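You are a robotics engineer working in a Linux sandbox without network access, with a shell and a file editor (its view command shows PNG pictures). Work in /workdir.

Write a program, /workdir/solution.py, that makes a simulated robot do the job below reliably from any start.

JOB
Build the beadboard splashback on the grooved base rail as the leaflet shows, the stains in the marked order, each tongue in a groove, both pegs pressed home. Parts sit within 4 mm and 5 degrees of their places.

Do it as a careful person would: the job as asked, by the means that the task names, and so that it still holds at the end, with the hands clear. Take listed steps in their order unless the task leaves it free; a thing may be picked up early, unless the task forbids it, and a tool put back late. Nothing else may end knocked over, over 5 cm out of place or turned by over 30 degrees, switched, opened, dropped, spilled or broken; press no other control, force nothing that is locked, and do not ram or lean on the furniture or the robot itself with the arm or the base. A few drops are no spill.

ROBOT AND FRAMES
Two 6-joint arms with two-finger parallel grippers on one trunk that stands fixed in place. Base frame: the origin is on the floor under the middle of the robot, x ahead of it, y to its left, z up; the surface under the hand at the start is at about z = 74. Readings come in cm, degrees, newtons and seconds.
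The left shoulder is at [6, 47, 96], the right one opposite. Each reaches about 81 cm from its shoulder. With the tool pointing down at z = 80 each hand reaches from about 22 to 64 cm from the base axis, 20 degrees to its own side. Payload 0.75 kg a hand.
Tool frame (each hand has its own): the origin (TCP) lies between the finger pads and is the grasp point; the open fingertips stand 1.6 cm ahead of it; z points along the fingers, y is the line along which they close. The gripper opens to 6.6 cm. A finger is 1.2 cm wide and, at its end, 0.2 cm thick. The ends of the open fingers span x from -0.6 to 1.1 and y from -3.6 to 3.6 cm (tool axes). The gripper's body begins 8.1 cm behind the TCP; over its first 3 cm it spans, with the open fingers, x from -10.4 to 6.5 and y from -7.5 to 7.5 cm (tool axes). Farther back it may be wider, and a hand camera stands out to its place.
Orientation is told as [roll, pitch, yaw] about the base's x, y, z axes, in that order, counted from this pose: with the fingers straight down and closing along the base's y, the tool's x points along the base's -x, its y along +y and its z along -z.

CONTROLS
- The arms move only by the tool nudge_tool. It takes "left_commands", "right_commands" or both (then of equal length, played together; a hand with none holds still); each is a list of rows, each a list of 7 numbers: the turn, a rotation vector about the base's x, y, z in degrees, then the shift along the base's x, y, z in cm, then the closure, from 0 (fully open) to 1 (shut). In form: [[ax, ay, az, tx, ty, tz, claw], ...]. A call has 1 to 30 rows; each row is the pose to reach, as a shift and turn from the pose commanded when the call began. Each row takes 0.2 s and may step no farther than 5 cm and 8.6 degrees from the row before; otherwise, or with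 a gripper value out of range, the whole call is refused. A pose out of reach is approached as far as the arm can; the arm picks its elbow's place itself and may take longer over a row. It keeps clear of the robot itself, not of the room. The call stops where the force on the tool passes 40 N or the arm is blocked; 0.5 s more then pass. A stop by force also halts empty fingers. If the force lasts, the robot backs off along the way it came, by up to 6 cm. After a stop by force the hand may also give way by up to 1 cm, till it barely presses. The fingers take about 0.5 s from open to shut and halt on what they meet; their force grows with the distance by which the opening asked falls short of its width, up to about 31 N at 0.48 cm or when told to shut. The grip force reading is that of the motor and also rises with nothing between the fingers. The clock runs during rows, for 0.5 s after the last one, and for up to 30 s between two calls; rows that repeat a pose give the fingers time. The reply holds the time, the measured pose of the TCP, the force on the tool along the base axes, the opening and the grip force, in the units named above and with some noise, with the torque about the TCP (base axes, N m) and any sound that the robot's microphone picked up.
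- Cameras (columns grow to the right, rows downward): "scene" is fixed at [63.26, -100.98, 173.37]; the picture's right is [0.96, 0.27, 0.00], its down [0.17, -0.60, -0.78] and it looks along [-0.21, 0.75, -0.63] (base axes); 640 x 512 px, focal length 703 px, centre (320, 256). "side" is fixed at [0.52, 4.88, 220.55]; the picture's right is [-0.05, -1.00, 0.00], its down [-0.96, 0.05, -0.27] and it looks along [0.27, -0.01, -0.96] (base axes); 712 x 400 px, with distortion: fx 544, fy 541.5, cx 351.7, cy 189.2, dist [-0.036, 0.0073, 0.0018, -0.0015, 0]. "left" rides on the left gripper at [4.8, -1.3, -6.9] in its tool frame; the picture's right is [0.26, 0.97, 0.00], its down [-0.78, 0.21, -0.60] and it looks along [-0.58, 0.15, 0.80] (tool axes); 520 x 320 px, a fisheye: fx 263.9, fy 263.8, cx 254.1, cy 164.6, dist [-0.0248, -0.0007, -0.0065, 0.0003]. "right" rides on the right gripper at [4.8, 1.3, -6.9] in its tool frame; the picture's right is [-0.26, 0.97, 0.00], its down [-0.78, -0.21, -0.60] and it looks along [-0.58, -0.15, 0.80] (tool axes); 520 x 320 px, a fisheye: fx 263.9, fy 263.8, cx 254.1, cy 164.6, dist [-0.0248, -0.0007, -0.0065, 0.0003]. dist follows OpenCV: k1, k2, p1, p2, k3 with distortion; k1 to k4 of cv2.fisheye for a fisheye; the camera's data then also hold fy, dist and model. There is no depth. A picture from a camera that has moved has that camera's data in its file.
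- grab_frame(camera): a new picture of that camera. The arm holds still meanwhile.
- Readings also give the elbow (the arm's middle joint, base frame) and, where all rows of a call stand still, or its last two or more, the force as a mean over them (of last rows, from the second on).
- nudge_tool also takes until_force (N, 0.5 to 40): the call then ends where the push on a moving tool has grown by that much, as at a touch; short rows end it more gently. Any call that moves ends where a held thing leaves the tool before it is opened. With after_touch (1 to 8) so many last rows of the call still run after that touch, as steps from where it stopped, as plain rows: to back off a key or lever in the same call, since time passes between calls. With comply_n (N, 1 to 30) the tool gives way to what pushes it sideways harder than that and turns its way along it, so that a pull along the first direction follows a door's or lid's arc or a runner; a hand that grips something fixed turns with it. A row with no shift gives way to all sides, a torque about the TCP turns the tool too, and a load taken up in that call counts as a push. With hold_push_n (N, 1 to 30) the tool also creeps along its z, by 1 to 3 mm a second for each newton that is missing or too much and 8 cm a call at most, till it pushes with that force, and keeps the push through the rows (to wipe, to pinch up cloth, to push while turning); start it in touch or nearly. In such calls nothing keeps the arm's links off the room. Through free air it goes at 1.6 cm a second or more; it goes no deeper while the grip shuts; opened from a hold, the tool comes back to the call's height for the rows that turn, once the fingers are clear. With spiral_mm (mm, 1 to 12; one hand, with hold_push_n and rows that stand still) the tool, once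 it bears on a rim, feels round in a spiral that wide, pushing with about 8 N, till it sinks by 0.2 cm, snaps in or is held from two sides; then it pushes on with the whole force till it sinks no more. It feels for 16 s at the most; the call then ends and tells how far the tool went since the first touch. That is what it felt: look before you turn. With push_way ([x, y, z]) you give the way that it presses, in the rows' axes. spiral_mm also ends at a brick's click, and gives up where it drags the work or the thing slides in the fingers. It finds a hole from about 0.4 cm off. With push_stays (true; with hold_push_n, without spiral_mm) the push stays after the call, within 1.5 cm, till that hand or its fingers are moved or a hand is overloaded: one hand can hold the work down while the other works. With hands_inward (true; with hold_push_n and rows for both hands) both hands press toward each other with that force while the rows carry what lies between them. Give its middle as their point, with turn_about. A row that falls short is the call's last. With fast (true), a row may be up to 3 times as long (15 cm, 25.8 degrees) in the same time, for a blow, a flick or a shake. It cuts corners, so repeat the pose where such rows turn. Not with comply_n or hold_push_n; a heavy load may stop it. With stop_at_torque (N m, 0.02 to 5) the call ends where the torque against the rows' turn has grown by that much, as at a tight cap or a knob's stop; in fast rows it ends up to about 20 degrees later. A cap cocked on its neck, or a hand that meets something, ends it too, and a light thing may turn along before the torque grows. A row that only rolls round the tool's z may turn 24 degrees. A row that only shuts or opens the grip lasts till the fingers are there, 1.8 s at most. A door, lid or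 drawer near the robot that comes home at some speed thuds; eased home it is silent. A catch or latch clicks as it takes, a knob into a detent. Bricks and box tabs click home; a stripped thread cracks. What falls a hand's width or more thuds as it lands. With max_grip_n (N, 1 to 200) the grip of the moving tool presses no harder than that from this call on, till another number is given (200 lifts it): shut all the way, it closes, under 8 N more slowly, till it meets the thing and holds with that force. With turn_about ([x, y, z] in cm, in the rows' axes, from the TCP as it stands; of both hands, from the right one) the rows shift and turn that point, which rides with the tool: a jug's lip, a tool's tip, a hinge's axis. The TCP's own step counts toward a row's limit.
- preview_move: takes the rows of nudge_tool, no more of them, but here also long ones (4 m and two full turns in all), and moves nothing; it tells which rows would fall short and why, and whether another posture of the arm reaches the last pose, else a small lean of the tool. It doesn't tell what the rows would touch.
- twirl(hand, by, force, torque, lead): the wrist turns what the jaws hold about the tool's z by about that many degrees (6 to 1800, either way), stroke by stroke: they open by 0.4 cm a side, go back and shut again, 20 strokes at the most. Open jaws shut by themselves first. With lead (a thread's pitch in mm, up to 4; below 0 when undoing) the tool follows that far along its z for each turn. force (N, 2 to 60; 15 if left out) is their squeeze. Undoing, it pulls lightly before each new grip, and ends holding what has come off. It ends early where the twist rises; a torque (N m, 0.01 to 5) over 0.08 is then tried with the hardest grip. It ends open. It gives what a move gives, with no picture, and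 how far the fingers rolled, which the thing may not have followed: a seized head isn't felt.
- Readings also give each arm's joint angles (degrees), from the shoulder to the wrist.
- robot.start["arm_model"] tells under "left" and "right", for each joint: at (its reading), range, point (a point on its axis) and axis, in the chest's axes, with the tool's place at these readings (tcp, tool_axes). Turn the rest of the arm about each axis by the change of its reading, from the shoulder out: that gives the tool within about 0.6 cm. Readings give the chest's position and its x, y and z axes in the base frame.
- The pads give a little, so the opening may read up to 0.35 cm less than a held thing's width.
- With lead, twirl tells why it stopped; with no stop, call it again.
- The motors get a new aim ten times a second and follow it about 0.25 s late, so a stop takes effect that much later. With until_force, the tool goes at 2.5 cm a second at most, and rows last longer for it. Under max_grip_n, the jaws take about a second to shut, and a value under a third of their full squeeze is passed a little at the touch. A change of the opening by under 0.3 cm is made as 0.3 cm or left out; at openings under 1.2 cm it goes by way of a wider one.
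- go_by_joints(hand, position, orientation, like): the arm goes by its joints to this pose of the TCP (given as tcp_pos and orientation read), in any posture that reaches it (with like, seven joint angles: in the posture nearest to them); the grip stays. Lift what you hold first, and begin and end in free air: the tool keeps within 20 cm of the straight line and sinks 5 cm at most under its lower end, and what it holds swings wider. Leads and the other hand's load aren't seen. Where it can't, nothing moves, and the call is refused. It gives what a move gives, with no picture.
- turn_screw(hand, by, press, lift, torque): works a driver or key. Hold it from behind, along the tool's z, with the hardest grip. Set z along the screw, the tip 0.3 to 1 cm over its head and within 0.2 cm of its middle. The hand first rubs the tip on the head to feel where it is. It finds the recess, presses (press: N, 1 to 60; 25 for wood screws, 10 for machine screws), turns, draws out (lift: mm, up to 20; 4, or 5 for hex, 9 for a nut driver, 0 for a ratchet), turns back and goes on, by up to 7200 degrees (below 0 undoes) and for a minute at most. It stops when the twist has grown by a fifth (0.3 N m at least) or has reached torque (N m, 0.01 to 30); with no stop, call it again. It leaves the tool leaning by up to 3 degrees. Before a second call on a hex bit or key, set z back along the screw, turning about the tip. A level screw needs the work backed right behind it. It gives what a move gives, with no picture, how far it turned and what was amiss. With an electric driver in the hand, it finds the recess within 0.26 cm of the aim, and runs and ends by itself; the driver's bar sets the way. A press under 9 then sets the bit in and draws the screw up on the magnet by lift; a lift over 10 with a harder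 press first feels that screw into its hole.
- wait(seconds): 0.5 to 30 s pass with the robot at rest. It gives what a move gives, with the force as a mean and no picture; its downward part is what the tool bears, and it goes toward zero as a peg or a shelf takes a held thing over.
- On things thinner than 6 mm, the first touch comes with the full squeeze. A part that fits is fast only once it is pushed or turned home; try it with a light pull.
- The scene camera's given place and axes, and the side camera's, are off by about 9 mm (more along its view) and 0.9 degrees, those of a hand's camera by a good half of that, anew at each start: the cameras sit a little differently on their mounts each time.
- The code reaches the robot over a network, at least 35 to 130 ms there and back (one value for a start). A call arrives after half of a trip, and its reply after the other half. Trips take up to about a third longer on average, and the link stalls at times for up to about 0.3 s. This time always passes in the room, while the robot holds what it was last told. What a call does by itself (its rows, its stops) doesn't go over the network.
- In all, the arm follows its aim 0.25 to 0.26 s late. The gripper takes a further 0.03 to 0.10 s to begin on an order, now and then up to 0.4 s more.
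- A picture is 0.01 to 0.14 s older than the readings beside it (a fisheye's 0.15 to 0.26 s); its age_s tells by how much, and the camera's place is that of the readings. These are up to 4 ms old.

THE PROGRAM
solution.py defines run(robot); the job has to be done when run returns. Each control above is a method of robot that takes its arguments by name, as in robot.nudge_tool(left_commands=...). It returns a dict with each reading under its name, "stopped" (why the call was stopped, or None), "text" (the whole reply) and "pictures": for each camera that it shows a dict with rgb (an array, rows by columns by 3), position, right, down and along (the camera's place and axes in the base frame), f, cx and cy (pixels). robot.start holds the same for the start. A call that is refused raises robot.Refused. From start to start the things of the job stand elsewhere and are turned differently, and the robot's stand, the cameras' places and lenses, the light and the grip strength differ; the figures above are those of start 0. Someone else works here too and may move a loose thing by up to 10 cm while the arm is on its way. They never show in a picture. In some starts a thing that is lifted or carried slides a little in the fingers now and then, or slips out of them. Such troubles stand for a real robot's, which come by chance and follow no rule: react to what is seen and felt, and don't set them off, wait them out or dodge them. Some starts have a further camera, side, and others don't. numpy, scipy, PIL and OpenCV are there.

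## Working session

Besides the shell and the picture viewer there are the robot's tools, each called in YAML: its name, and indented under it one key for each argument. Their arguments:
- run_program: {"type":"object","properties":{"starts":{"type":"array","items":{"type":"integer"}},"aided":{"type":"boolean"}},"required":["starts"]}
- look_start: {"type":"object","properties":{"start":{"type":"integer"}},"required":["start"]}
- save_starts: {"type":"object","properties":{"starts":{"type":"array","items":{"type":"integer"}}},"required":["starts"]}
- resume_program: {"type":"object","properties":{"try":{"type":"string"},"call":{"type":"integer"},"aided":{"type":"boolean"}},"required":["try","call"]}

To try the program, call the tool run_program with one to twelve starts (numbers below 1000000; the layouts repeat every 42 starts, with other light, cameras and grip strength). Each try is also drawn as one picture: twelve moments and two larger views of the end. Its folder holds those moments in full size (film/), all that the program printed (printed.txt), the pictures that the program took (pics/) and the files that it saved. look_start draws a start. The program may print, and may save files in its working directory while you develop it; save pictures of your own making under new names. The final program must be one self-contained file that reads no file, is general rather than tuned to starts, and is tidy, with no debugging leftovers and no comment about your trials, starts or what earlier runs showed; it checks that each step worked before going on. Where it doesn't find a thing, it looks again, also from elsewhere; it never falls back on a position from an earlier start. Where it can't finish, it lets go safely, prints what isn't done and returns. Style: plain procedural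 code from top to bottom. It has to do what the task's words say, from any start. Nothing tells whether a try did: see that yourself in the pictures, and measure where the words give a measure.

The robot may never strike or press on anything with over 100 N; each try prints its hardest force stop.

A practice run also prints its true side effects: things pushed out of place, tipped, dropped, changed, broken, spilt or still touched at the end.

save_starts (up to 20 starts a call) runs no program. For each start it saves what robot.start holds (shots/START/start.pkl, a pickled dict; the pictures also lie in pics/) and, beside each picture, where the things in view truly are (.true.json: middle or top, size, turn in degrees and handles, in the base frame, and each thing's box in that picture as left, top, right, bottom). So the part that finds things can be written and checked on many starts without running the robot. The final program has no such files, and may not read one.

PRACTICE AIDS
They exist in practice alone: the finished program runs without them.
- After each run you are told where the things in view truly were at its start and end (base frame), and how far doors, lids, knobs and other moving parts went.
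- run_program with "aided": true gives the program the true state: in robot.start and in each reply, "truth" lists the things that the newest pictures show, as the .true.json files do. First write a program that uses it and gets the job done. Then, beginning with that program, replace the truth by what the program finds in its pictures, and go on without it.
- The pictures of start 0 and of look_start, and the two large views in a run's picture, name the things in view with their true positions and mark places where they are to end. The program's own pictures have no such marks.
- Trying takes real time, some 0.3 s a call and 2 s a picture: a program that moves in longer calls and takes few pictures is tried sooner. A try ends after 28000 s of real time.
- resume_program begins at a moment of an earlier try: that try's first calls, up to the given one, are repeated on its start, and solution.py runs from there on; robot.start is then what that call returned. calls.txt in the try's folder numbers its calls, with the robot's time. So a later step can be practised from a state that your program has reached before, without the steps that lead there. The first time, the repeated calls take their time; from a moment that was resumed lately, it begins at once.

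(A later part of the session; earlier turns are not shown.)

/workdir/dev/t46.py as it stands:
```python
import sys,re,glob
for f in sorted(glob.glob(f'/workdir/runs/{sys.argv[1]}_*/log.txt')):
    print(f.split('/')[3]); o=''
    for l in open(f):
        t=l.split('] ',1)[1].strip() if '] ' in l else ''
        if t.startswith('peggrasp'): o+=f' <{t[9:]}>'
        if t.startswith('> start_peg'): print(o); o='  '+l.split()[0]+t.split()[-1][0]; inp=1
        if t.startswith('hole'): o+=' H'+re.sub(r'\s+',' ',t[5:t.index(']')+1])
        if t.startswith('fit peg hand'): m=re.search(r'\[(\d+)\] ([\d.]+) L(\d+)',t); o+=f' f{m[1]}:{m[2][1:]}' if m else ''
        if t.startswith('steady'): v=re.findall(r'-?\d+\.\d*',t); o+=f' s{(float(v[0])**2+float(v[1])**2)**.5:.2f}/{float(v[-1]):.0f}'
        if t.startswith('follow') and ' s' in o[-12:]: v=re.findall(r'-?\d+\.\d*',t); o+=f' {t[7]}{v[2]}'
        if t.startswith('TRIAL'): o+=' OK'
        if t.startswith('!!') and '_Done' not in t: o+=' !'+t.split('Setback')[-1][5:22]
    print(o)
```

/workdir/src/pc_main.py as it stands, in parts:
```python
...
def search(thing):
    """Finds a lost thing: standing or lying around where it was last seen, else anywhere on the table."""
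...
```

run_program:
  starts: [92,108,109,88,89,91,93,104]

```text
start 92: the program ran to its end; ended at 2506 s after 1033 calls; force stops 0; side effects: none; picture: runs/028_start92/film.png
truly, at the start (base frame, cm): bare pine board middle [51.6, 38.1, 82.5], turned -90.0 degrees; honey pine board middle [34.8, -30.5, 82.5], turned -90.0 degrees; bare pine board middle [57.2, -30.5, 82.5], turned -90.0 degrees; honey pine board middle [34.8, 40.5, 82.5], turned -90.0 degrees; walnut pine board middle [46.0, 40.5, 82.5], turned -90.0 degrees; walnut pine board middle [51.6, -32.9, 82.5], turned -90.0 degrees; honey pine board middle [40.4, -32.9, 82.5], turned -90.0 degrees; bare pine board middle [40.4, 38.1, 82.5], turned -90.0 degrees; honey pine board middle [57.2, 40.5, 82.5], turned -90.0 degrees; bare pine board middle [46.0, -30.5, 82.5], turned -90.0 degrees; tongued post middle [31.2, 20.1, 75.3], turned -173.0 degrees; grooved post middle [34.2, -11.2, 75.3], turned 9.0 degrees; cap rail middle [43.1, 2.6, 75.1], turned -86.0 degrees; locking peg middle [67.6, 8.7, 74.8], turned 178.0 degrees; locking peg middle [58.2, 0.9, 74.8], turned 124.0 degrees
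truly, at the end (base frame, cm): bare pine board middle [54.5, 14.9, 84.6], turned -90.0 degrees; honey pine board middle [54.5, 10.5, 84.6], turned -90.0 degrees; bare pine board middle [54.5, -15.9, 84.6], turned -90.0 degrees; honey pine board middle [54.5, 19.3, 84.6], turned -90.0 degrees; walnut pine board middle [54.5, 6.1, 84.6], turned -90.0 degrees; walnut pine board middle [54.5, 1.7, 84.6], turned -90.0 degrees; honey pine board middle [54.5, -2.7, 84.6], turned -90.0 degrees; bare pine board middle [54.5, 23.7, 84.6], turned -90.0 degrees; honey pine board middle [54.5, -11.5, 84.6], turned -90.0 degrees; bare pine board middle [54.5, -7.1, 84.6], turned -90.0 degrees; tongued post middle [54.5, 27.7, 83.8], turned -90.0 degrees; grooved post middle [54.5, -19.9, 83.8], turned -90.0 degrees; cap rail middle [54.5, 4.0, 92.7], turned -90.0 degrees; locking peg middle [54.5, 28.0, 93.1], turned 32.0 degrees; locking peg middle [54.5, -19.9, 93.1], turned -169.0 degrees
The splashback is built.
['163s the board cannot be brought in as it is held', '654s the arm did not get where it was sent', '692s the arm did not get where it was sent', '738s the peg slipped out of the fingers', '2244s the fingers missed the peg', '2412s no grasp brings the peg to its hole']

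start 108: the program ran to its end; ended at 1587 s after 678 calls; force stops 1, the hardest at 40 N; side effects: none; picture: runs/028_start108/film.png
truly, at the start (base frame, cm): bare pine board middle [56.6, 38.1, 82.5], turned -90.0 degrees; honey pine board middle [39.8, -30.5, 82.5], turned -90.0 degrees; bare pine board middle [62.2, -30.5, 82.5], turned -90.0 degrees; honey pine board middle [39.8, 40.5, 82.5], turned -90.0 degrees; walnut pine board middle [51.0, 40.5, 82.5], turned -90.0 degrees; walnut pine board middle [56.6, -32.9, 82.5], turned -90.0 degrees; honey pine board middle [45.4, -32.9, 82.5], turned -90.0 degrees; bare pine board middle [45.4, 38.1, 82.5], turned -90.0 degrees; honey pine board middle [62.2, 40.5, 82.5], turned -90.0 degrees; bare pine board middle [51.0, -30.5, 82.5], turned -90.0 degrees; tongued post middle [36.7, 21.1, 75.3], turned -180.0 degrees; grooved post middle [36.7, -15.1, 75.3], turned -14.0 degrees; cap rail middle [46.9, 5.6, 75.1], turned -94.0 degrees; locking peg middle [67.0, 16.1, 74.8], turned -107.0 degrees; locking peg middle [53.3, -12.9, 74.8], turned 177.0 degrees
truly, at the end (base frame, cm): bare pine board middle [59.5, 14.9, 84.6], turned -90.0 degrees; honey pine board middle [59.5, 10.5, 84.6], turned -90.0 degrees; bare pine board middle [59.5, -15.9, 84.6], turned -90.0 degrees; honey pine board middle [59.5, 19.3, 84.6], turned -90.0 degrees; walnut pine board middle [59.5, 6.1, 84.6], turned -90.0 degrees; walnut pine board middle [59.5, 1.7, 84.6], turned -90.0 degrees; honey pine board middle [59.5, -2.7, 84.6], turned -90.0 degrees; bare pine board middle [59.5, 23.7, 84.6], turned -90.0 degrees; honey pine board middle [59.5, -11.5, 84.6], turned -90.0 degrees; bare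 pine board middle [59.5, -7.1, 84.6], turned -90.0 degrees; tongued post middle [59.5, 27.7, 83.8], turned -90.0 degrees; grooved post middle [59.5, -19.9, 83.8], turned -90.0 degrees; cap rail middle [59.5, 4.0, 92.7], turned -90.0 degrees; locking peg middle [59.5, 27.9, 93.1], turned 99.0 degrees; locking peg middle [59.5, -19.9, 93.1], turned 153.0 degrees
The splashback is built.
[]

start 109: the program ran to its end; ended at 2082 s after 945 calls; force stops 0; side effects: none; picture: runs/028_start109/film.png
truly, at the start (base frame, cm): bare pine board middle [51.6, 23.1, 82.5], turned -90.0 degrees; honey pine board middle [34.8, -45.5, 82.5], turned -90.0 degrees; bare pine board middle [57.2, -45.5, 82.5], turned -90.0 degrees; honey pine board middle [34.8, 25.5, 82.5], turned -90.0 degrees; walnut pine board middle [46.0, 25.5, 82.5], turned -90.0 degrees; walnut pine board middle [51.6, -47.9, 82.5], turned -90.0 degrees; honey pine board middle [40.4, -47.9, 82.5], turned -90.0 degrees; bare pine board middle [40.4, 23.1, 82.5], turned -90.0 degrees; honey pine board middle [57.2, 25.5, 82.5], turned -90.0 degrees; bare pine board middle [46.0, -45.5, 82.5], turned -90.0 degrees; tongued post middle [30.8, 7.1, 75.3], turned 176.0 degrees; grooved post middle [34.1, -27.4, 75.3], turned 3.0 degrees; cap rail middle [42.0, -10.2, 75.1], turned -89.0 degrees; locking peg middle [58.8, -14.5, 74.8], turned 123.0 degrees; locking peg middle [60.7, -2.8, 74.8], turned -170.0 degrees
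truly, at the end (base frame, cm): bare pine board middle [54.5, -0.1, 84.6], turned -90.0 degrees; honey pine board middle [54.5, -4.5, 84.6], turned -90.0 degrees; bare pine board middle [54.5, -30.9, 84.6], turned -90.0 degrees; honey pine board middle [54.5, 4.3, 84.6], turned -90.0 degrees; walnut pine board middle [54.5, -8.9, 84.6], turned -90.0 degrees; walnut pine board middle [54.5, -13.3, 84.6], turned -90.0 degrees; honey pine board middle [54.5, -17.7, 84.6], turned -90.0 degrees; bare pine board middle [54.5, 8.7, 84.6], turned -90.0 degrees; honey pine board middle [54.5, -26.5, 84.6], turned -90.0 degrees; bare pine board middle [54.5, -22.1, 84.6], turned -90.0 degrees; tongued post middle [54.5, 12.7, 83.8], turned -90.0 degrees; grooved post middle [54.5, -34.9, 83.8], turned -90.0 degrees; cap rail middle [54.5, -11.0, 92.7], turned -90.0 degrees; locking peg middle [54.5, -34.9, 93.1], turned 162.0 degrees; locking peg middle [54.5, 12.9, 93.1], turned 132.0 degrees
The splashback is built.
['1136s the peg is no longer where it was', '1675s no grasp brings the peg to its hole', '1872s the peg misses its hole']

start 88: the program ran to its end; ended at 1565 s after 650 calls; force stops 0; side effects: none; picture: runs/028_start88/film.png
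truly, at the start (base frame, cm): bare pine board middle [46.6, 28.1, 82.5], turned -90.0 degrees; honey pine board middle [29.8, -40.5, 82.5], turned -90.0 degrees; bare pine board middle [52.2, -40.5, 82.5], turned -90.0 degrees; honey pine board middle [29.8, 30.5, 82.5], turned -90.0 degrees; walnut pine board middle [41.0, 30.5, 82.5], turned -90.0 degrees; walnut pine board middle [46.6, -42.9, 82.5], turned -90.0 degrees; honey pine board middle [35.4, -42.9, 82.5], turned -90.0 degrees; bare pine board middle [35.4, 28.1, 82.5], turned -90.0 degrees; honey pine board middle [52.2, 30.5, 82.5], turned -90.0 degrees; bare pine board middle [41.0, -40.5, 82.5], turned -90.0 degrees; tongued post middle [30.3, 13.6, 75.3], turned -176.0 degrees; grooved post middle [27.2, -24.3, 75.3], turned 3.0 degrees; cap rail middle [37.5, -6.0, 75.1], turned -90.0 degrees; locking peg middle [43.6, 1.1, 74.8], turned -54.0 degrees; locking peg middle [32.3, -3.0, 74.8], turned 46.0 degrees; leaflet middle [72.2, 6.1, 87.3], turned -104.0 degrees
truly, at the end (base frame, cm): bare pine board middle [49.5, 4.9, 84.6], turned -90.0 degrees; honey pine board middle [49.5, 0.5, 84.6], turned -90.0 degrees; bare pine board middle [49.5, -25.9, 84.6], turned -90.0 degrees; honey pine board middle [49.5, 9.3, 84.6], turned -90.0 degrees; walnut pine board middle [49.5, -3.9, 84.6], turned -90.0 degrees; walnut pine board middle [49.5, -8.3, 84.6], turned -90.0 degrees; honey pine board middle [49.5, -12.7, 84.6], turned -90.0 degrees; bare pine board middle [49.5, 13.7, 84.6], turned -90.0 degrees; honey pine board middle [49.5, -21.5, 84.6], turned -90.0 degrees; bare pine board middle [49.5, -17.1, 84.6], turned -90.0 degrees; tongued post middle [49.5, 17.7, 83.8], turned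 -90.0 degrees; grooved post middle [49.5, -29.9, 83.8], turned -90.0 degrees; cap rail middle [49.5, -6.0, 92.7], turned -90.0 degrees; locking peg middle [49.5, 17.9, 93.1], turned 104.0 degrees; locking peg middle [49.5, -29.9, 93.1], turned -115.0 degrees
The splashback is built.
['144s the tongued post is no longer where it was', '511s a board does not go onto the tongue', '1376s no grasp brings the peg to its hole']

start 89: the program ran to its end; ended at 1496 s after 649 calls; force stops 0; side effects: none; picture: runs/028_start89/film.png
truly, at the start (base frame, cm): bare pine board middle [51.6, 38.1, 82.5], turned -90.0 degrees; honey pine board middle [34.8, -30.5, 82.5], turned -90.0 degrees; bare pine board middle [57.2, -30.5, 82.5], turned -90.0 degrees; honey pine board middle [34.8, 40.5, 82.5], turned -90.0 degrees; walnut pine board middle [46.0, 40.5, 82.5], turned -90.0 degrees; walnut pine board middle [51.6, -32.9, 82.5], turned -90.0 degrees; honey pine board middle [40.4, -32.9, 82.5], turned -90.0 degrees; bare pine board middle [40.4, 38.1, 82.5], turned -90.0 degrees; honey pine board middle [57.2, 40.5, 82.5], turned -90.0 degrees; bare pine board middle [46.0, -30.5, 82.5], turned -90.0 degrees; tongued post middle [31.7, 22.6, 75.3], turned -171.0 degrees; grooved post middle [32.8, -10.2, 75.3], turned -3.0 degrees; cap rail middle [41.4, 5.9, 75.1], turned -94.0 degrees; locking peg middle [62.3, 13.6, 74.8], turned -26.0 degrees; locking peg middle [60.0, -22.1, 74.8], turned -1.0 degrees
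truly, at the end (base frame, cm): bare pine board middle [54.5, 14.9, 84.6], turned -90.0 degrees; honey pine board middle [54.5, 10.5, 84.6], turned -90.0 degrees; bare pine board middle [54.5, -15.9, 84.6], turned -90.0 degrees; honey pine board middle [54.5, 19.3, 84.6], turned -90.0 degrees; walnut pine board middle [54.5, 6.1, 84.6], turned -90.0 degrees; walnut pine board middle [54.5, 1.7, 84.6], turned -90.0 degrees; honey pine board middle [54.5, -2.7, 84.6], turned -90.0 degrees; bare pine board middle [54.5, 23.7, 84.6], turned -90.0 degrees; honey pine board middle [54.5, -11.5, 84.6], turned -90.0 degrees; bare pine board middle [54.5, -7.1, 84.6], turned -90.0 degrees; tongued post middle [54.5, 27.7, 83.8], turned -90.0 degrees; grooved post middle [54.5, -19.9, 83.8], turned -90.0 degrees; cap rail middle [54.5, 4.0, 92.7], turned -90.0 degrees; locking peg middle [54.5, 27.9, 93.1], turned 145.0 degrees; locking peg middle [54.5, -19.9, 93.1], turned -109.0 degrees
The splashback is built.
[]

start 91: the program ran to its end; ended at 1306 s after 550 calls; force stops 0; side effects: none; picture: runs/028_start91/film.png
truly, at the start (base frame, cm): bare pine board middle [51.6, 38.1, 82.5], turned -90.0 degrees; honey pine board middle [34.8, -30.5, 82.5], turned -90.0 degrees; bare pine board middle [57.2, -30.5, 82.5], turned -90.0 degrees; honey pine board middle [34.8, 40.5, 82.5], turned -90.0 degrees; walnut pine board middle [46.0, 40.5, 82.5], turned -90.0 degrees; walnut pine board middle [51.6, -32.9, 82.5], turned -90.0 degrees; honey pine board middle [40.4, -32.9, 82.5], turned -90.0 degrees; bare pine board middle [40.4, 38.1, 82.5], turned -90.0 degrees; honey pine board middle [57.2, 40.5, 82.5], turned -90.0 degrees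; bare pine board middle [46.0, -30.5, 82.5], turned -90.0 degrees; tongued post middle [31.8, 23.0, 75.3], turned 177.0 degrees; grooved post middle [31.0, -14.1, 75.3], turned -7.0 degrees; cap rail middle [43.6, 6.1, 75.1], turned -88.0 degrees; locking peg middle [63.6, 17.4, 74.8], turned 144.0 degrees; locking peg middle [36.5, -16.7, 74.8], turned 159.0 degrees
truly, at the end (base frame, cm): bare pine board middle [54.5, 14.9, 84.6], turned -90.0 degrees; honey pine board middle [54.5, 10.5, 84.6], turned -90.0 degrees; bare pine board middle [54.5, -16.0, 84.6], turned -90.0 degrees; honey pine board middle [54.5, 19.3, 84.6], turned -90.0 degrees; walnut pine board middle [54.5, 6.1, 84.6], turned -90.0 degrees; walnut pine board middle [54.5, 1.7, 84.6], turned -90.0 degrees; honey pine board middle [54.5, -2.7, 84.6], turned -90.0 degrees; bare pine board middle [54.5, 23.7, 84.6], turned -90.0 degrees; honey pine board middle [54.5, -11.5, 84.6], turned -90.0 degrees; bare pine board middle [54.5, -7.1, 84.6], turned -90.0 degrees; tongued post middle [54.5, 27.7, 83.8], turned -90.0 degrees; grooved post middle [54.5, -19.9, 83.8], turned -90.0 degrees; cap rail middle [54.5, 4.0, 92.7], turned -90.0 degrees; locking peg middle [54.5, 27.9, 93.1], turned -162.0 degrees; locking peg middle [54.5, -19.9, 93.1], turned -118.0 degrees
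The splashback is built.
[]

start 93: the program ran to its end; ended at 2000 s after 843 calls; force stops 0; side effects: bead peg l on the floor; picture: runs/028_start93/film.png
truly, at the start (base frame, cm): bare pine board middle [51.6, 38.1, 82.5], turned -90.0 degrees; honey pine board middle [34.8, -30.5, 82.5], turned -90.0 degrees; bare pine board middle [57.2, -30.5, 82.5], turned -90.0 degrees; honey pine board middle [34.8, 40.5, 82.5], turned -90.0 degrees; walnut pine board middle [46.0, 40.5, 82.5], turned -90.0 degrees; walnut pine board middle [51.6, -32.9, 82.5], turned -90.0 degrees; honey pine board middle [40.4, -32.9, 82.5], turned -90.0 degrees; bare pine board middle [40.4, 38.1, 82.5], turned -90.0 degrees; honey pine board middle [57.2, 40.5, 82.5], turned -90.0 degrees; bare pine board middle [46.0, -30.5, 82.5], turned -90.0 degrees; tongued post middle [30.2, 22.2, 75.3], turned 179.0 degrees; grooved post middle [33.1, -11.7, 75.3], turned 0.0 degrees; cap rail middle [40.2, -0.3, 75.1], turned -93.0 degrees; locking peg middle [28.5, -11.6, 74.8], turned -171.0 degrees; locking peg middle [48.1, 3.7, 74.8], turned 73.0 degrees
truly, at the end (base frame, cm): bare pine board middle [54.5, 14.9, 84.6], turned -90.0 degrees; honey pine board middle [54.5, 10.5, 84.6], turned -90.0 degrees; bare pine board middle [54.5, -15.9, 84.6], turned -90.0 degrees; honey pine board middle [54.5, 19.3, 84.6], turned -90.0 degrees; walnut pine board middle [54.5, 6.1, 84.6], turned -90.0 degrees; walnut pine board middle [54.5, 1.7, 84.6], turned -90.0 degrees; honey pine board middle [54.5, -2.7, 84.6], turned -90.0 degrees; bare pine board middle [54.5, 23.7, 84.6], turned -90.0 degrees; honey pine board middle [54.5, -11.5, 84.6], turned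 -90.0 degrees; bare pine board middle [54.5, -7.1, 84.6], turned -90.0 degrees; tongued post middle [54.5, 27.8, 83.8], turned -90.0 degrees; grooved post middle [54.5, -19.9, 83.8], turned -91.0 degrees; cap rail middle [54.5, 4.0, 92.7], turned -90.0 degrees; locking peg middle [-19.8, -32.5, 0.8], turned -77.0 degrees; locking peg middle [54.5, 28.0, 93.1], turned 114.0 degrees
Not done: right peg (the peg is nowhere to be seen).
['1346s the fingers missed the peg', '1421s the peg is nowhere to be seen', '1493s the peg is nowhere to be seen', '1565s the peg is nowhere to be seen', '1636s the peg is nowhere to be seen', '1708s the peg is nowhere to be seen', '1779s the peg is nowhere to be seen', '1850s the peg is nowhere to be seen', '1923s the peg is nowhere to be seen', '1995s the peg is nowhere to be seen', '1995s the peg is nowhere to be seen']

start 104: the program ran to its end; ended at 1837 s after 823 calls; force stops 6, the hardest at 49 N; side effects: none; picture: runs/028_start104/film.png
truly, at the start (base frame, cm): bare pine board middle [56.6, 43.1, 82.5], turned -90.0 degrees; honey pine board middle [39.8, -25.5, 82.5], turned -90.0 degrees; bare pine board middle [62.2, -25.5, 82.5], turned -90.0 degrees; honey pine board middle [39.8, 45.5, 82.5], turned -90.0 degrees; walnut pine board middle [51.0, 45.5, 82.5], turned -90.0 degrees; walnut pine board middle [56.6, -27.9, 82.5], turned -90.0 degrees; honey pine board middle [45.4, -27.9, 82.5], turned -90.0 degrees; bare pine board middle [45.4, 43.1, 82.5], turned -90.0 degrees; honey pine board middle [62.2, 45.5, 82.5], turned -90.0 degrees; bare pine board middle [51.0, -25.5, 82.5], turned -90.0 degrees; tongued post middle [38.4, 23.6, 75.3], turned -179.0 degrees; grooved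 post middle [37.7, -8.1, 75.3], turned -9.0 degrees; cap rail middle [45.1, 9.8, 75.1], turned 90.0 degrees; locking peg middle [33.9, 37.0, 74.8], turned 145.0 degrees; locking peg middle [51.3, 25.7, 74.8], turned 154.0 degrees
truly, at the end (base frame, cm): bare pine board middle [59.5, 19.9, 84.6], turned -90.0 degrees; honey pine board middle [59.5, 15.5, 84.6], turned -90.0 degrees; bare pine board middle [59.5, -10.9, 84.6], turned -90.0 degrees; honey pine board middle [59.5, 24.3, 84.6], turned -90.0 degrees; walnut pine board middle [59.5, 11.1, 84.6], turned -90.0 degrees; walnut pine board middle [59.5, 6.7, 84.6], turned -90.0 degrees; honey pine board middle [59.5, 2.3, 84.6], turned -90.0 degrees; bare pine board middle [59.5, 28.7, 84.6], turned -90.0 degrees; honey pine board middle [59.5, -6.5, 84.6], turned -90.0 degrees; bare pine board middle [59.5, -2.1, 84.6], turned -90.0 degrees; tongued post middle [59.5, 32.7, 83.8], turned -90.0 degrees; grooved post middle [59.5, -14.9, 83.8], turned -90.0 degrees; cap rail middle [59.5, 9.0, 92.7], turned 90.0 degrees; locking peg middle [59.5, 32.9, 93.1], turned 110.0 degrees; locking peg middle [59.5, -14.9, 93.1], turned -74.0 degrees
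The splashback is built.
['711s a board does not go onto the tongue', '840s a board jams in the slot', '1470s the arm did not get where it was sent', '1502s the arm did not get where it was sent']
```

```bash
cd /workdir; cp -r src dev/src_028; grep -n -B22 -A6 -m1 "missed the peg" runs/028_start93/log.txt | cut -c1-200; grep -n "things\|park_peg\|peggrasp" runs/028_start93/log.txt | cut -c1-420 | sed 's/board[^ ]*@\[[^]]*\]:rack//g' | head
```

```text
231-[1266s c502] > pick_up left peg@[-24.4 -17.7   0.8] .
232-[1271s c505] fit peg table [105] 0.92 L48 [ 0.01 -0.    0.08  2.97  0.22 -0.29]
233-[1276s c508]   shut [-0.13 -0.25  0.29  0.2  -0.05 -0.32] [1.44]
234-[1277s c509] > start_peg peg@[-24.7 -17.6   4.9] left
235-[1284s c511] fit peg hand [106] 0.89 L61 [ 0.11  0.04  0.06 -1.59 -0.53  0.38]
236-[1288s c515]   hole [-0.2  -0.02 -0.02] [107, 108]
237-[1296s c521]   steady [-0.03 -0.03  0.08] aim [-0.01 -0.11  0.03] tilt 0.21083890340908804
238-[1298s c523]   follow True [ 0.11  0.03  0.33 -0.24 -0.21  0.22] [0.4 0.6 4.5]
239-[1301s c525] > press_down peg@[-24.1  -0.   20.5] . 22
240-[1309s c528]   come_up left 0.27 [ 3.3 -1.4  5.2]
241-[1310s c529]   press [-0.01  0.16  0.74  0.16  0.08 -0.14] [ 0.4  0.1 12.3]
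242-[1312s c530]   press [-0.16  0.21 -0.05  0.44  0.69 -0.05] [-0.5 -1.2 15.4]
243-[1314s c531]   press [-0.14  0.18 -0.08  0.34  0.59  0.05] [ 1.5 -1.5 23.1]
244-[1314s c532]   press [-0.15  0.18 -0.08  0.44  0.59  0.05] [ 0.4 -0.2 24. ]
245-[1324s c536] fit peg panel [109] 0.98 L18 [-0.22 -0.06 -0.06  0.5  -0.17  0.  ]
246-[1324s c536] inspect peg [ 0.22 -0.06  0.53]
247-[1324s c536] saved s20
248-[1324s c536] > set_peg peg@[ 15.5 -26.1   0.8]
249-[1324s c536] > take_peg peg@[ 15.5 -26.1   0.8] right
250-[1331s c537]   peggrasp 0 0 40
251-[1331s c537] > pick_up right peg@[ 15.5 -26.1   0.8] .
252-[1338s c540] fit peg table [110] 0.94 L48 [-0.02 -0.   -0.05  2.41 -1.15  0.23]
253:[1346s c545]   !! pick_up Setback the fingers missed the peg ['pick_up:1507', 'close_on:1478']
254-[1346s c545] > recover
255-[1346s c545] > search peg@[ 15.5 -26.1   0.8]
256-[1366s c552] find peg@[ 15.5 -26.1   0.8] False [111]
257-[1421s c578] find peg@[-15.5  -2.6   0.8] False [112]
258-[1421s c578]   !! search Setback the peg is nowhere to be seen ['search:2182']
259-[1421s c578] > recover
19:[82s c34] things fixture@[0. 0. 0.]:fixed           leaflet@[ 9.2 18
22:[82s c34] > park_peg peg@[ 0.2 -6.4  0.8]
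24:[100s c35]   peggrasp 0 0 -20
230:[1266s c502]   peggrasp 0 0 25
250:[1331s c537]   peggrasp 0 0 40
```

```bash
cd /workdir; python3 dev/t46.py 028; grep -h "!!" runs/028_start{92,109,88,104}/log.txt | cut -c1-190
```

```text
028_start104
 !ard does not go o !ard jams in the s T0.28 T0.14 <0 0 25> !arm did not get w <0 0 25> !arm did not get w <0 0 10>
  [1537sl f152:.94 H[ 0.02 -0.03 -0.05] s0.01/1 T0.33 <0 0 20> <0 0 25>
  [1660sr f160:.90 H[-0.08 0.01 -0. ] s0.04/0 F1.17 f163:.94 s0.04/0 F1.27 f164:.95 s0.04/0 F1.25 f165:.96 s0.04/0 F1.22 f166:.96 s0.04/0 F1.23 f167:.96 s0.09/0 F1.14 f168:.95 s0.01/0 F1.25 f169:.91 s0.00/0 F1.27 f170:.92 s0.04/0 F0.46
028_start108
 <15 6 -10> <0 0 20> <0 0 25>
  [1446sl f140:.94 H[ 0.02 -0.01 -0.05] s0.03/0 T0.26 <0 0 25>
  [1523sr f145:.94 H[-0.07 -0.24 0.04] s0.10/0 T0.33
028_start109
 <30 6 -40> <0 0 0> !peg is no longer  <0 0 -10> !rasp brings the p <0 0 25>
  [1710sl f172:.73 f173:.71 f174:.64 f175:.48 f176:.40 f177:.42 f178:.29 f179:.41 f180:.33 H[-0.37 -0.26 0.08] s0.00/0 F0.93 f183:.89 s0.31/0 F1.19 f184:.95 s0.12/0 F0.97 f185:.95 s0.07/0 F1.11 f186:.94 s0.10/0 F1.04 f187:.92 s0.18/0 F0.95 f188:.88 s0.13/0 F0.95 f189:.89 s0.04/0 F1.01 f190:.86 s0.01/0 F0.96 f191:.87 !peg misses its ho <0 0 25>
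  [1906sl f194:.98 H[ 0.01 -0.16 0.03] s0.07/0 T0.16 <0 0 40>
  [1986sr f199:.91 H[ 0.04 0.05 -0.05] s0.04/0 F1.21 f202:.90 s0.03/0 F1.07 f203:.93 s0.08/0 F0.38
028_start88
 <0 0 -20> !tongued post is n !ard does not go o <0 0 -10> !rasp brings the p <0 0 30>
  [1415sl f158:.96 H[-0.05 0.05 0. ] s0.04/0 F0.36 <0 0 15>
  [1480sr f163:.94 H[-0.02 -0.04 -0.05] s0.09/0 F1.38 f166:.93 s0.18/0 F0.43
028_start89
 <90 0 -20> <15 0 -10> <0 0 25>
  [1290sl f115:.94 H[-0.1 0.01 -0.02] s0.04/0 F1.24 f118:.90 s0.03/0 T0.26 <0 0 25>
  [1362sr f121:.83 H[-0.05 -0.1 -0.04] s0.03/0 F1.05 f124:.86 s0.08/0 F1.15 f125:.92 s0.10/1 F1.09 f126:.90 s0.10/0 F1.14 f127:.93 s0.04/0 T0.25
028_start91
 <90 0 -20> <0 0 25>
  [1178sl f101:.91 H[ 0.11 -0.13 0.02] s0.03/0 T0.29 <0 0 25>
  [1245sr f106:.95 H[ 0.06 -0.1 0.05] s0.04/0 T0.28
028_start92
 !board cannot be b <15 6 -20> <15 0 -30> !arm did not get w <15 0 -30> !arm did not get w <15 6 -40> !peg slipped out o <0 0 -20> <0 0 -10> !fingers missed th <0 0 25>
  [2280sl f222:.97 f223:.94 H[-0.08 0.07 -0.03] s0.01/0 F1.19 f226:.97 s0.05/0 F0.97 f227:.97 s0.13/0 T0.3 <15 6 10> !rasp brings the p <0 0 25>
  [2445sr f233:.79 f234:.73 f235:.64 f236:.65 f237:.58 f238:.39 f239:.49 f240:.34 f241:.32 H[-0.01 -0.07 -0.01] s0.07/0 F0.36
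028_start93
 <0 0 -20> <0 0 25>
  [1277sl f106:.89 H[-0.2 -0.02 -0.02] s0.04/0 T0.33 <0 0 40> !fingers missed th !peg is nowhere to !peg is nowhere to !peg is nowhere to !peg is nowhere to !peg is nowhere to !peg is nowhere to !peg is nowhere to !peg is nowhere to !peg is nowhere to !ild GiveUp the pe
[163s c69]   !! sweep_peg Setback the board cannot be brought in as it is held ['sweep_peg:2091', 'fetch:1574']
[654s c264]   !! pick_up Setback the arm did not get where it was sent ['pick_up:1507', 'close_on:1474', 'straight:882', 'glide:2478', 'glide:843', 'send:823']
[692s c277]   !! pick_up Setback the arm did not get where it was sent ['pick_up:1507', 'close_on:1474', 'straight:882', 'glide:2478', 'glide:843', 'send:823']
[738s c293]   !! lay_down Setback the peg slipped out of the fingers ['lay_down:1983', 'carry_to:1579', 'travel:864', 'glide:2478', 'glide:843', 'send:821']
[2244s c889]   !! pick_up Setback the fingers missed the peg ['pick_up:1507', 'close_on:1478']
[2412s c981]   !! take_peg Setback no grasp brings the peg to its hole ['take_peg:1845']
[1136s c449]   !! pick_up Setback the peg is no longer where it was ['pick_up:1507', 'close_on:1472', 'confirm:1445']
[1675s c663]   !! take_peg Setback no grasp brings the peg to its hole ['take_peg:1845']
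[1872s c823]   !! start_peg Setback the peg misses its hole ['start_peg:1914']
[144s c49]   !! pick_up Setback the tongued post is no longer where it was ['pick_up:1507', 'close_on:1472', 'confirm:1445']
[511s c203]   !! set_board Setback a board does not go onto the tongue ['set_board:1748']
[1376s c544]   !! take_peg Setback no grasp brings the peg to its hole ['take_peg:1845']
[711s c288]   !! set_board Setback a board does not go onto the tongue ['set_board:1748']
[840s c334]   !! push_board Setback a board jams in the slot ['push_board:1729']
[1470s c599]   !! pick_up Setback the arm did not get where it was sent ['pick_up:1507', 'close_on:1474', 'straight:882', 'glide:2478', 'glide:843', 'send:823']
[1502s c612]   !! pick_up Setback the arm did not get where it was sent ['pick_up:1507', 'close_on:1474', 'straight:882', 'glide:2478', 'glide:843', 'send:823']
```

```bash
cd /workdir; sed -n 538,547p runs/028_start93/calls.txt | cut -c1-260; cat dev/v2.py | head -20; grep -n -B4 -A1 "missed the peg" runs/028_start92/log.txt | cut -c1-200; grep -h -B1 -A0 "shut\|missed the peg\|did not get" runs/02[5-8]_start*/log.txt | grep -A1 "fit peg table" | grep -v "^--" | grep -c shut; python3 dev/v2.py 2 1.0 28/93:110 28/93:105
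```

```text
538 1331.8 s nudge_tool
539 1338.1 s nudge_tool
540 1338.5 s grab_frame
541 1340.2 s nudge_tool
542 1342.4 s nudge_tool
543 1343.7 s nudge_tool
544 1344.6 s nudge_tool
545 1346.4 s nudge_tool
546 1352.2 s nudge_tool
547 1353.4 s nudge_tool
import sys,cv2,numpy as np,glob
ims=[]
for a in sys.argv[3:]:
    r,rest=a.split('/'); s,n=rest.split(':'); im=cv2.imread(f'/workdir/runs/{int(r):03d}_start{s}/f{int(n):03d}.jpg'); cv2.putText(im,a,(5,40),0,.6,(0,255,255),1,cv2.LINE_AA); ims.append(im)
c=int(sys.argv[1]); sc=float(sys.argv[2])
while len(ims)%c: ims.append(ims[0]*0)
m=np.vstack([np.hstack(ims[i:i+c]) for i in range(0,len(ims),c)]); cv2.imwrite('/workdir/v/m.png',cv2.resize(m,None,fx=sc,fy=sc,interpolation=cv2.INTER_AREA))
375-[2232s c881]   peggrasp 0 0 -10
376-[2232s c881] > pick_up left peg@[-13.6 -17.8   0.8] .
377-[2236s c884] fit peg table [218] 0.88 L52 [ 0.   -0.    0.02  4.02  1.56 -0.07]
378-[2241s c887]   shut [-0.18  0.21  0.35  0.6   0.14  0.21] [1.15]
379:[2244s c889]   !! pick_up Setback the fingers missed the peg ['pick_up:1507', 'close_on:1478']
380-[2244s c889] > recover
98
```

View /workdir/v/m.png

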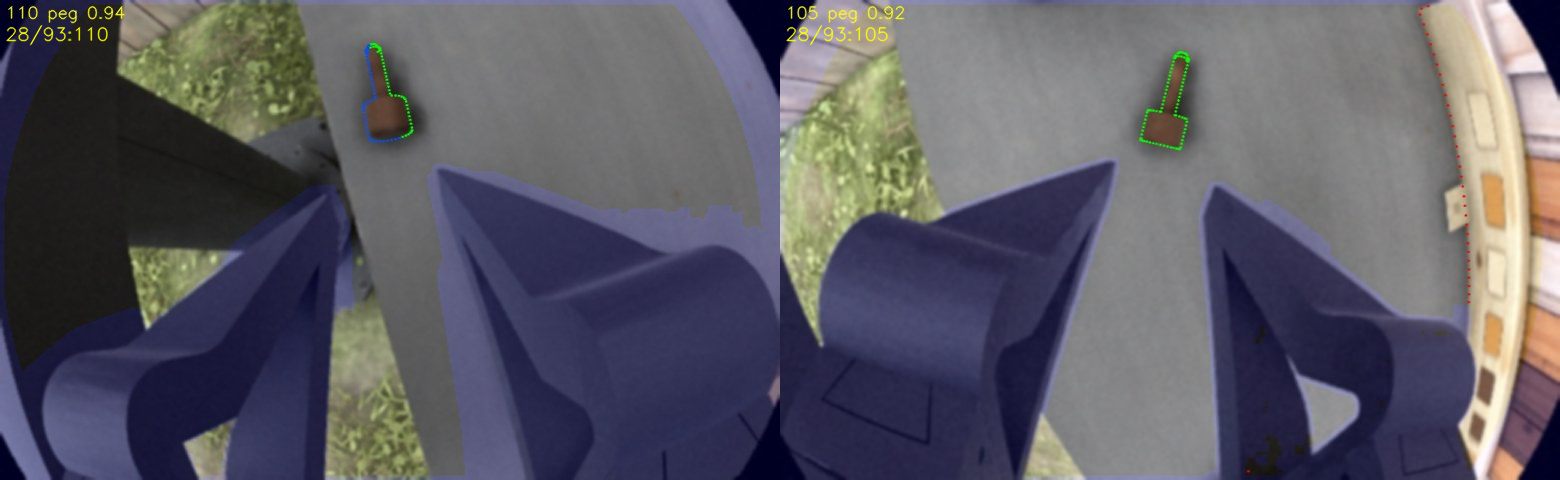

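```bash
cd /workdir; cat > dev/t48.py <<'EOF'
import sys,re,glob
num=lambda t:[float(x) for x in re.findall(r'-?\d+\.\d*',t)]
for f in sorted(glob.glob('/workdir/runs/02[6-9]_*/log.txt')+glob.glob('/workdir/runs/03*/log.txt')):
    L=[l.split('] ',1)[1].strip() if '] ' in l else '' for l in open(f)]
    for i,t in enumerate(L):
        if t.startswith('peggrasp'):
            o=f"{f.split('/')[3].replace('_start','/'):8s} <{t[9:]:10s}> "; seen=0
            for u in L[i+1:i+12]:
                if u.startswith('> pick_up'): o+=u.split()[2][0]+str([round(x) for x in num(u)[:2]]).ljust(11)
                if u.startswith('fit peg table') and seen==0: m=re.search(r'\] ([\d.]+) L',u); v=num(u[u.rindex('['):]); o+=f' t{m[1]} {v[0]:5.2f} {v[2]:5.2f}'; seen=1
                if u.startswith('shut'): v=num(u); o+=f' sh {v[0]:5.2f} {v[1]:5.2f} {v[2]:5.2f} w{v[6]:.2f}'
                if u.startswith('fit peg hand'): v=num(u[u.rindex('['):]); m=re.search(r'\] ([\d.]+) L',u); o+=f' hand{m[1]} {v[0]:5.2f} {v[1]:5.2f} {v[2]:5.2f} {v[3]:.0f}'; break
                if u.startswith('!!'): o+=' !!'+u.split('Setback')[-1][:28]; break
                if u.startswith('peggrasp') or u.startswith('saved'): break
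            print(o)
EOF
python3 dev/t48.py | sort -k4,4n | cut -c1-135
```

```text
028/109  <30 6 -40  > r[1, 9]      t0.88  0.08 -0.05 sh  0.07 -0.14  0.21 w1.68
028/92   <15 6 -40  > l[-11, 9]    t0.97 -0.03 -0.01 sh  0.24  0.34  0.51 w1.26 !! the peg slipped out of the 
028/92   <15 0 -30  > l[-11, 9]    t0.94  0.08  0.20 !! the arm did not get where i
028/92   <15 0 -30  > l[-11, 9]    t0.94 -0.00  0.18 !! the arm did not get where i
026/5    <90 0 -20  > l[-10, 8]    t0.93 -0.01  0.02 sh  0.18 -0.20  0.25 w3.71
026/7    <90 0 -20  > l[-13, 9]    t0.91  0.20  0.00 sh  0.13 -0.00  0.14 w3.69
027/5    <30 0 -20  > r[26, 6]     t0.97  0.02 -0.04 sh -0.06  0.20  0.49 w1.74
027/5    <90 0 -20  > l[-10, 8]    t0.98 -0.02  0.01 sh  0.26 -0.11  0.27 w3.68
027/7    <90 0 -20  > l[-13, 9]    t0.89  0.12 -0.07 sh  0.06 -0.05  0.22 w3.69
028/88   <0 0 -20   > l[-7, -6]    t0.94 -0.02 -0.03 sh -0.13 -0.17  0.37 w1.43
028/89   <90 0 -20  > l[-10, 8]    t0.96 -0.15  0.03 sh  0.09 -0.11  0.40 w3.62
028/91   <90 0 -20  > l[-13, 9]    t0.93 -0.02 -0.10 sh  0.06 -0.11  0.32 w3.67
028/92   <0 0 -20   > l[-14, 5]    t0.79  0.09 -0.02 sh -0.03 -0.14  0.38 w1.46
028/92   <15 6 -20  > l[-11, 6]    t0.85  0.01  0.07 sh -0.09 -0.44  0.44 w1.46
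028/93   <0 0 -20   > l[0, -6]     t0.93  0.13 -0.10 sh  0.02 -0.16  0.20 w1.44
026/5    <15 0 -10  > r[26, 6]     t0.83  0.03 -0.11 sh  0.00  0.11  0.36 w1.39
026/66   <15 6 -10  > l[-20, 6]    t0.82  0.08 -0.04 sh  0.14  0.06  0.35 w1.46
026/83   <90 0 -10  > l[-8, 5]     t0.87 -0.03  0.06 sh  0.06  0.05  0.33 w3.67
027/3    <0 0 -10   > l[-14, 7]    t0.88  0.05  0.05 sh  0.11 -0.02  0.43 w1.44
027/66   <15 6 -10  > l[-20, 6]    t0.82  0.02 -0.06 sh  0.19 -0.13  0.36 w1.45
027/83   <0 0 -10   > l[-24, -22]  t0.84  0.00 -0.04 sh -0.14  0.14  0.34 w1.43 !! no grasp brings the peg to 
027/83   <0 6 -10   > r[23, -22]   t0.87 -0.01  0.01 sh  0.05  0.02  0.34 w1.45 !! no grasp brings the peg to 
027/83   <90 0 -10  > l[-8, 5]     t0.88 -0.04  0.09 sh -0.02 -0.16  0.34 w3.67
028/108  <15 6 -10  > l[-21, 6]    t0.89  0.01 -0.04 sh  0.11 -0.01  0.31 w1.42
028/109  <0 0 -10   > l[-11, -18]  t0.88  0.12 -0.09 sh  0.01 -0.03  0.37 w1.46 !! no grasp brings the peg to 
028/88   <0 0 -10   > l[-8, -22]   t0.90  0.00  0.03 sh -0.06  0.21  0.31 w1.44 !! no grasp brings the peg to 
028/89   <15 0 -10  > r[26, 6]     t0.94  0.02 -0.09 sh -0.06  0.12  0.37 w1.39
028/92   <0 0 -10   > l[-14, -18]  t0.88  0.00  0.02 sh -0.18  0.21  0.35 w1.15 !! the fingers missed the peg 
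026/3    <0 6 0     > l[-15, 7]    t0.91  0.02  0.04 sh -0.05 -0.10  0.37 w1.44
028/109  <0 0 0     > r[12, 5]     t0.90 -0.08 -0.01 sh  0.02  0.04  0.39 w1.43
027/48   <0 0 10    > l[-26, -9]   t0.88 -0.03 -0.04 sh -0.02  0.04  0.22 w1.44
027/66   <0 10 10   > r[24, -24]   t0.88  0.06 -0.00 sh  0.15  0.16  0.24 w1.45 hand0.96 -0.10  0.20 -0.01 -0
027/83   <0 0 10    > l[-7, -8]    t0.91  0.01  0.02 sh -0.03 -0.09  0.34 w1.43 !! no grasp brings the peg to 
028/104  <0 0 10    > l[-28, -26]  t0.90  0.05 -0.03 sh -0.05  0.03  0.20 w1.45 hand0.94  0.05 -0.06  0.12 -1
028/92   <15 6 10   > r[8, -16]    t0.93 -0.05 -0.02 sh  0.01 -0.12  0.37 w1.42 !! no grasp brings the peg to 
028/88   <0 0 15    > r[-3, -17]   t0.93 -0.01  0.00 sh  0.03 -0.11  0.28 w1.42 hand0.94  0.00  0.15 -0.10 -1
026/3    <0 0 20    > r[3, -6]     t0.68  0.02  0.01 sh  0.13 -0.04  0.35 w1.44
026/48   <0 0 20    > l[-26, -9]   t0.89 -0.01 -0.00 sh  0.16  0.04  0.28 w1.41
026/48   <0 6 20    > r[20, 12]    t0.91 -0.09  0.06 sh  0.02  0.36  0.43 w1.39
026/66   <0 0 20    > r[17, -6]    t0.90 -0.02  0.06 sh  0.01 -0.11  0.38 w1.39
027/3    <0 0 20    > r[3, -6]     t0.95  0.02  0.02 sh  0.16 -0.12  0.37 w1.44
027/48   <0 6 20    > r[20, 12]    t0.88 -0.16  0.13 sh -0.01  0.31  0.34 w1.41
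027/66   <0 0 20    > r[17, -6]    t0.90 -0.03  0.10 sh -0.05  0.10  0.28 w1.43
027/66   <0 0 20    > r[26, -19]   t0.90  0.00  0.01 sh -0.04  0.14  0.24 w1.39
027/83   <0 0 20    > r[26, -19]   t0.88  0.03  0.07 sh -0.22  0.05  0.22 w1.43 hand0.74 -0.01 -0.05  0.10 -2
028/104  <0 0 20    > l[-17, -8]   t0.89 -0.03  0.02 sh -0.08 -0.09  0.23 w1.45
028/108  <0 0 20    > r[17, -6]    t0.93 -0.03  0.11 sh  0.12 -0.20  0.66 w1.44
027/12   <0 0 25    > l[-3, -6]    t0.90  0.07  0.09 sh -0.20 -0.10  0.32 w1.40 hand0.94  0.12  0.35 -0.19 0
027/3    <0 0 25    > l[-8, -19]   t0.80 -0.08  0.00 sh  0.07  0.08  0.26 w1.44 hand0.93  0.06  0.07 -0.04 -8
027/5    <0 0 25    > l[-22, -18]  t0.86  0.04 -0.05 sh  0.08 -0.14  0.22 w1.45 hand0.90  0.10  0.30  0.20 0
027/66   <0 0 25    > l[-22, -16]  t0.91  0.00  0.08 sh  0.11 -0.20  0.28 w1.45 hand0.95  0.09 -0.03 -0.11 -1
027/7    <0 0 25    > l[-26, -24]  t0.93  0.00 -0.05 sh -0.10 -0.11  0.30 w1.85 hand0.94  0.10 -0.07  0.04 -1
027/7    <0 0 25    > r[21, -18]   t0.89  0.06 -0.01 sh -0.05  0.28  0.39 w1.46 hand0.96 -0.06  0.07  0.03 0
027/7    <0 0 25    > r[26, -25]   t0.74  0.01 -0.08 sh -0.05  0.25  0.31 w1.43 hand0.93 -0.09  0.24 -0.02 2
027/83   <0 0 25    > l[-10, -15]  t0.93  0.00 -0.00 sh  0.25  0.18  0.36 w1.45 hand0.95  0.02 -0.07 -0.02 1
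027/83   <0 0 25    > l[-20, -24]  t0.93  0.01 -0.03 sh  0.24 -0.09  0.43 w1.43 hand0.98  0.03  0.03 -0.03 -2
027/83   <0 0 25    > l[-26, -22]  t0.91  0.01 -0.08 sh  0.13 -0.09  0.37 w1.45 hand0.92  0.04 -0.02 -0.02 1
027/83   <0 0 25    > r[26, -19]   t0.90 -0.02 -0.05 sh -0.04  0.25  0.38 w1.45 hand0.76 -0.04 -0.17  0.15 -1
027/83   <0 0 25    > r[26, -19]   t0.93 -0.01 -0.05 sh -0.11  0.25  0.38 w1.45 hand0.79 -0.03 -0.16  0.14 -1
027/83   <0 0 25    > r[8, -25]    t0.89  0.00 -0.09 sh  0.23 -0.18  0.32 w1.43 hand0.97 -0.02 -0.07 -0.40 -2
028/104  <0 0 25    > l[-28, -26]  t0.91  0.03  0.02 !! the arm did not get where i
028/104  <0 0 25    > l[-28, -26]  t0.93  0.03  0.00 !! the arm did not get where i
028/104  <0 0 25    > r[12, -24]   t0.79  0.04  0.01 sh -0.19  0.21  0.30 w1.45 hand0.90  0.12 -0.04 -0.15 0
028/108  <0 0 25    > l[-22, -16]  t0.87  0.00  0.02 sh -0.12 -0.13  0.29 w1.44 hand0.94  0.02  0.00 -0.29 0
028/108  <0 0 25    > r[26, -19]   t0.91 -0.01 -0.04 sh  0.33  0.59  0.68 w1.44 hand0.94 -0.10  0.10 -0.20 -2
028/109  <0 0 25    > l[-24, -23]  t0.93 -0.01 -0.05 sh -0.26 -0.21  0.36 w1.43 hand0.98  0.08 -0.02 -0.05 -1
028/109  <0 0 25    > l[-26, -24]  t0.93  0.03 -0.02 sh  0.05  0.33  0.32 w1.43 hand0.73  0.05  0.15 -0.38 1
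028/89   <0 0 25    > l[-23, -18]  t0.89  0.04  0.11 sh -0.01 -0.10  0.22 w1.42 hand0.94  0.13  0.25  0.00 -1
028/89   <0 0 25    > r[27, -24]   t0.94  0.03  0.10 sh  0.20 -0.08  0.37 w1.42 hand0.83 -0.00 -0.06 -0.03 2
028/91   <0 0 25    > l[-10, -19]  t0.89 -0.08  0.01 sh  0.02 -0.22  0.29 w1.44 hand0.91  0.11  0.14  0.05 -2
028/91   <0 0 25    > r[21, -18]   t0.93  0.03 -0.04 sh -0.08  0.23  0.35 w1.44 hand0.95  0.01  0.13 -0.13 -1
028/92   <0 0 25    > l[-14, -19]  t0.72  0.03  0.16 sh  0.05 -0.11  0.28 w1.40 hand0.97  0.00  0.21 -0.22 -9
028/92   <0 0 25    > r[27, -18]   t0.90 -0.03  0.03 sh -0.14 -0.03  0.34 w1.46 hand0.79 -0.08 -0.00  0.13 -1
028/93   <0 0 25    > l[-24, -18]  t0.92  0.01  0.08 sh -0.13 -0.25  0.29 w1.44 hand0.89  0.11  0.04  0.06 -2
027/83   <0 0 30    > l[-10, -14]  t0.79  0.05  0.01 sh  0.03  0.28  0.31 w1.45 hand0.96  0.04  0.11 -0.18 2
028/88   <0 0 30    > l[-24, -13]  t0.84  0.02 -0.06 sh -0.22  0.03  0.20 w1.42 hand0.96 -0.04  0.06  0.06 2
027/7    <0 0 40    > l[-6, -24]   t0.88  0.05  0.03 sh  0.27  0.29  0.27 w1.43 hand0.94  0.07  0.09 -0.45 3
027/83   <0 0 40    > l[-25, -8]   t0.83  0.00  0.06 sh -0.29 -0.08  0.28 w0.60 !! the fingers missed the peg 
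028/109  <0 0 40    > r[17, -28]   t0.92 -0.05  0.07 sh  0.17 -0.21  0.32 w1.46 hand0.91 -0.10  0.04 -0.26 3
028/93   <0 0 40    > r[16, -26]   t0.94 -0.02 -0.05 !! the fingers missed the peg 
```

```bash
cd /workdir; cat dev/res.py; echo ----; cat dev/x.py; echo ----; cat dev/expA.py; grep -n -B6 -A8 "did not get" runs/028_start104/log.txt | cut -c1-170 | sed -n 1,22p
```

```text
def run(robot):
    load_state(RES,robot); t0=time.process_time()
    for t in state.things: t.shape=SHAPES[t.kind]; t.stayed=getattr(t,'stayed',False)
    for a in state.arms: a.failed_at=getattr(a,'failed_at',[])
    try: REST()
    except (GiveUp,Setback) as e: print('gave up',e)
    say(panel_truth()); print(str(getattr(DEV,'bad',[]))[:500])
----
RES='/workdir/runs/023_start48/s14.pkl'
def REST():
    index=7; board=next_board(state.marks[index],index); goal=in_panel(board_x(index),0,SLOT_FLOOR+8); out=[]
    for trial in range(18):
        ways=[np.array([goal@shift(1.4+x,0,h) for x,h in ((0,-0.1),(0,0.9),(0,2.3),(1,5))])]
        lower_in(*fetch(board,make_plan(board,ways,[0])))
        res=[]
        for press,rub in [((2.4,0),(2.4,.5),(3.2,.7)),((2.4,.5),(2.4,0),(3.2,.7))][trial%2]:
            arm=push_board(board,goal,press,rub)
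            s,h,t=inspect(board,goal,[look_at(arm,board.T[:3,3],(0.1,-1,0.45),22,board)])
            res.append((press,rub,round(float(s),2)))
            if s<.25: board.T=goal; break
        out.append(res); say('TRIAL',res)
    for r in out: print(r)
----
class _Done(Exception): pass
def _trial(peg):
    global let_go
    arm=arm_for(peg)
    if peg.where=='table': take_peg(peg,arm)
    lg=let_go
    def f(*a): raise _Done()
    let_go=f
    try: start_peg(peg,arm)
    except _Done: pass
    finally: let_go=lg
    say('TRIAL',arm.name,apply(inv(state.fixture.T),peg.T[:3,3]),truth_near(peg))
    move_thing([arm],shift(z=4)@peg.T,.5,touching=True)
    measure_peg(arm,take_shot(arm))
    travel(arm,resting_joints(arm))
    park_peg(peg)
_fo2=follow
def follow(arms,way,*a):
    r=_fo2(arms,way,*a)
    if arms[0].held.kind=='peg': say('  truth',truth_near(arms[0].held))
    return r
_insp2=inspect
def inspect(t,g,s):
    r=_insp2(t,g,s)
    if t.kind=='peg': say('  truth',truth_near(t))
    return r
def build(open_steps):
    marks=take_stock(); cap=things_of('cap')[0]
    state.things.sort(key=lambda thing:-thing.T[1,3])
    attempt(ready_cap,cap)
    for peg in things_of('peg'): attempt(ready_peg,peg)
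    attempt(stand_post,things_of('tongued post')[0],-1)
    attempt(stand_post,things_of('grooved post')[0],1)
    attempt(put_cap,cap)
    for rep in range(3):
        for peg in things_of('peg'): attempt(_trial,peg)
    for peg in things_of('peg'): attempt(set_peg,peg)
logged('build')
292-[1456s c593] > set_peg peg@[-28.  -25.7   0.8]
293-[1456s c593] > take_peg peg@[-28.  -25.7   0.8] left
294-[1460s c594]   peggrasp 0 0 25
295-[1460s c594] > pick_up left peg@[-28.  -25.7   0.8] .
296-[1465s c597] fit peg table [147] 0.91 L49 [ 0.03 -0.    0.02  2.91  0.64 -0.12]
297-[1470s c599] STOP stopped in row 8 (left hand): the force on the tool passed its limit at 40 N (the readings are from after the stop); the commanded pose is now the m
298:[1470s c599]   !! pick_up Setback the arm did not get where it was sent ['pick_up:1507', 'close_on:1474', 'straight:882', 'glide:2478', 'glide:843', 'send:823']
299-[1470s c599] > recover
300-[1470s c599] > search peg@[-28.  -25.7   0.8]
301-[1470s c599]   tight left 46 [0.05 0.46 0.66 0.79 1.07 1.4  1.6  1.87 2.19 2.44 2.73 3.  ] [3. 3. 3. 3.]
302-[1485s c606] find peg@[-28.  -25.6   0.8] True [148]
303-[1492s c607] > set_peg peg@[-28.  -25.6   0.8]
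304-[1492s c607] > take_peg peg@[-28.  -25.6   0.8] left
305-[1492s c607]   peggrasp 0 0 25
306-[1492s c607] > pick_up left peg@[-28.  -25.6   0.8] .
307-[1498s c610] fit peg table [149] 0.93 L50 [ 0.03 -0.    0.    2.58 -0.16 -0.19]
308-[1502s c612] STOP stopped in row 8 (left hand): the force on the tool passed its limit at 40 N (the readings are from after the stop); the commanded pose is now the m
309:[1502s c612]   !! pick_up Setback the arm did not get where it was sent ['pick_up:1507', 'close_on:1474', 'straight:882', 'glide:2478', 'glide:843', 'send:823']
310-[1502s c612] > recover
311-[1502s c612] > search peg@[-28.  -25.7   0.8]
312-[1502s c612]   tight left 46 [0.12 0.52 0.59 0.76 1.07 1.35 1.57 1.85 2.16 2.41 2.7  3.  ] [3. 3. 3. 3.]
313-[1516s c619] find peg@[-28.  -25.6   0.8] True [150]
```

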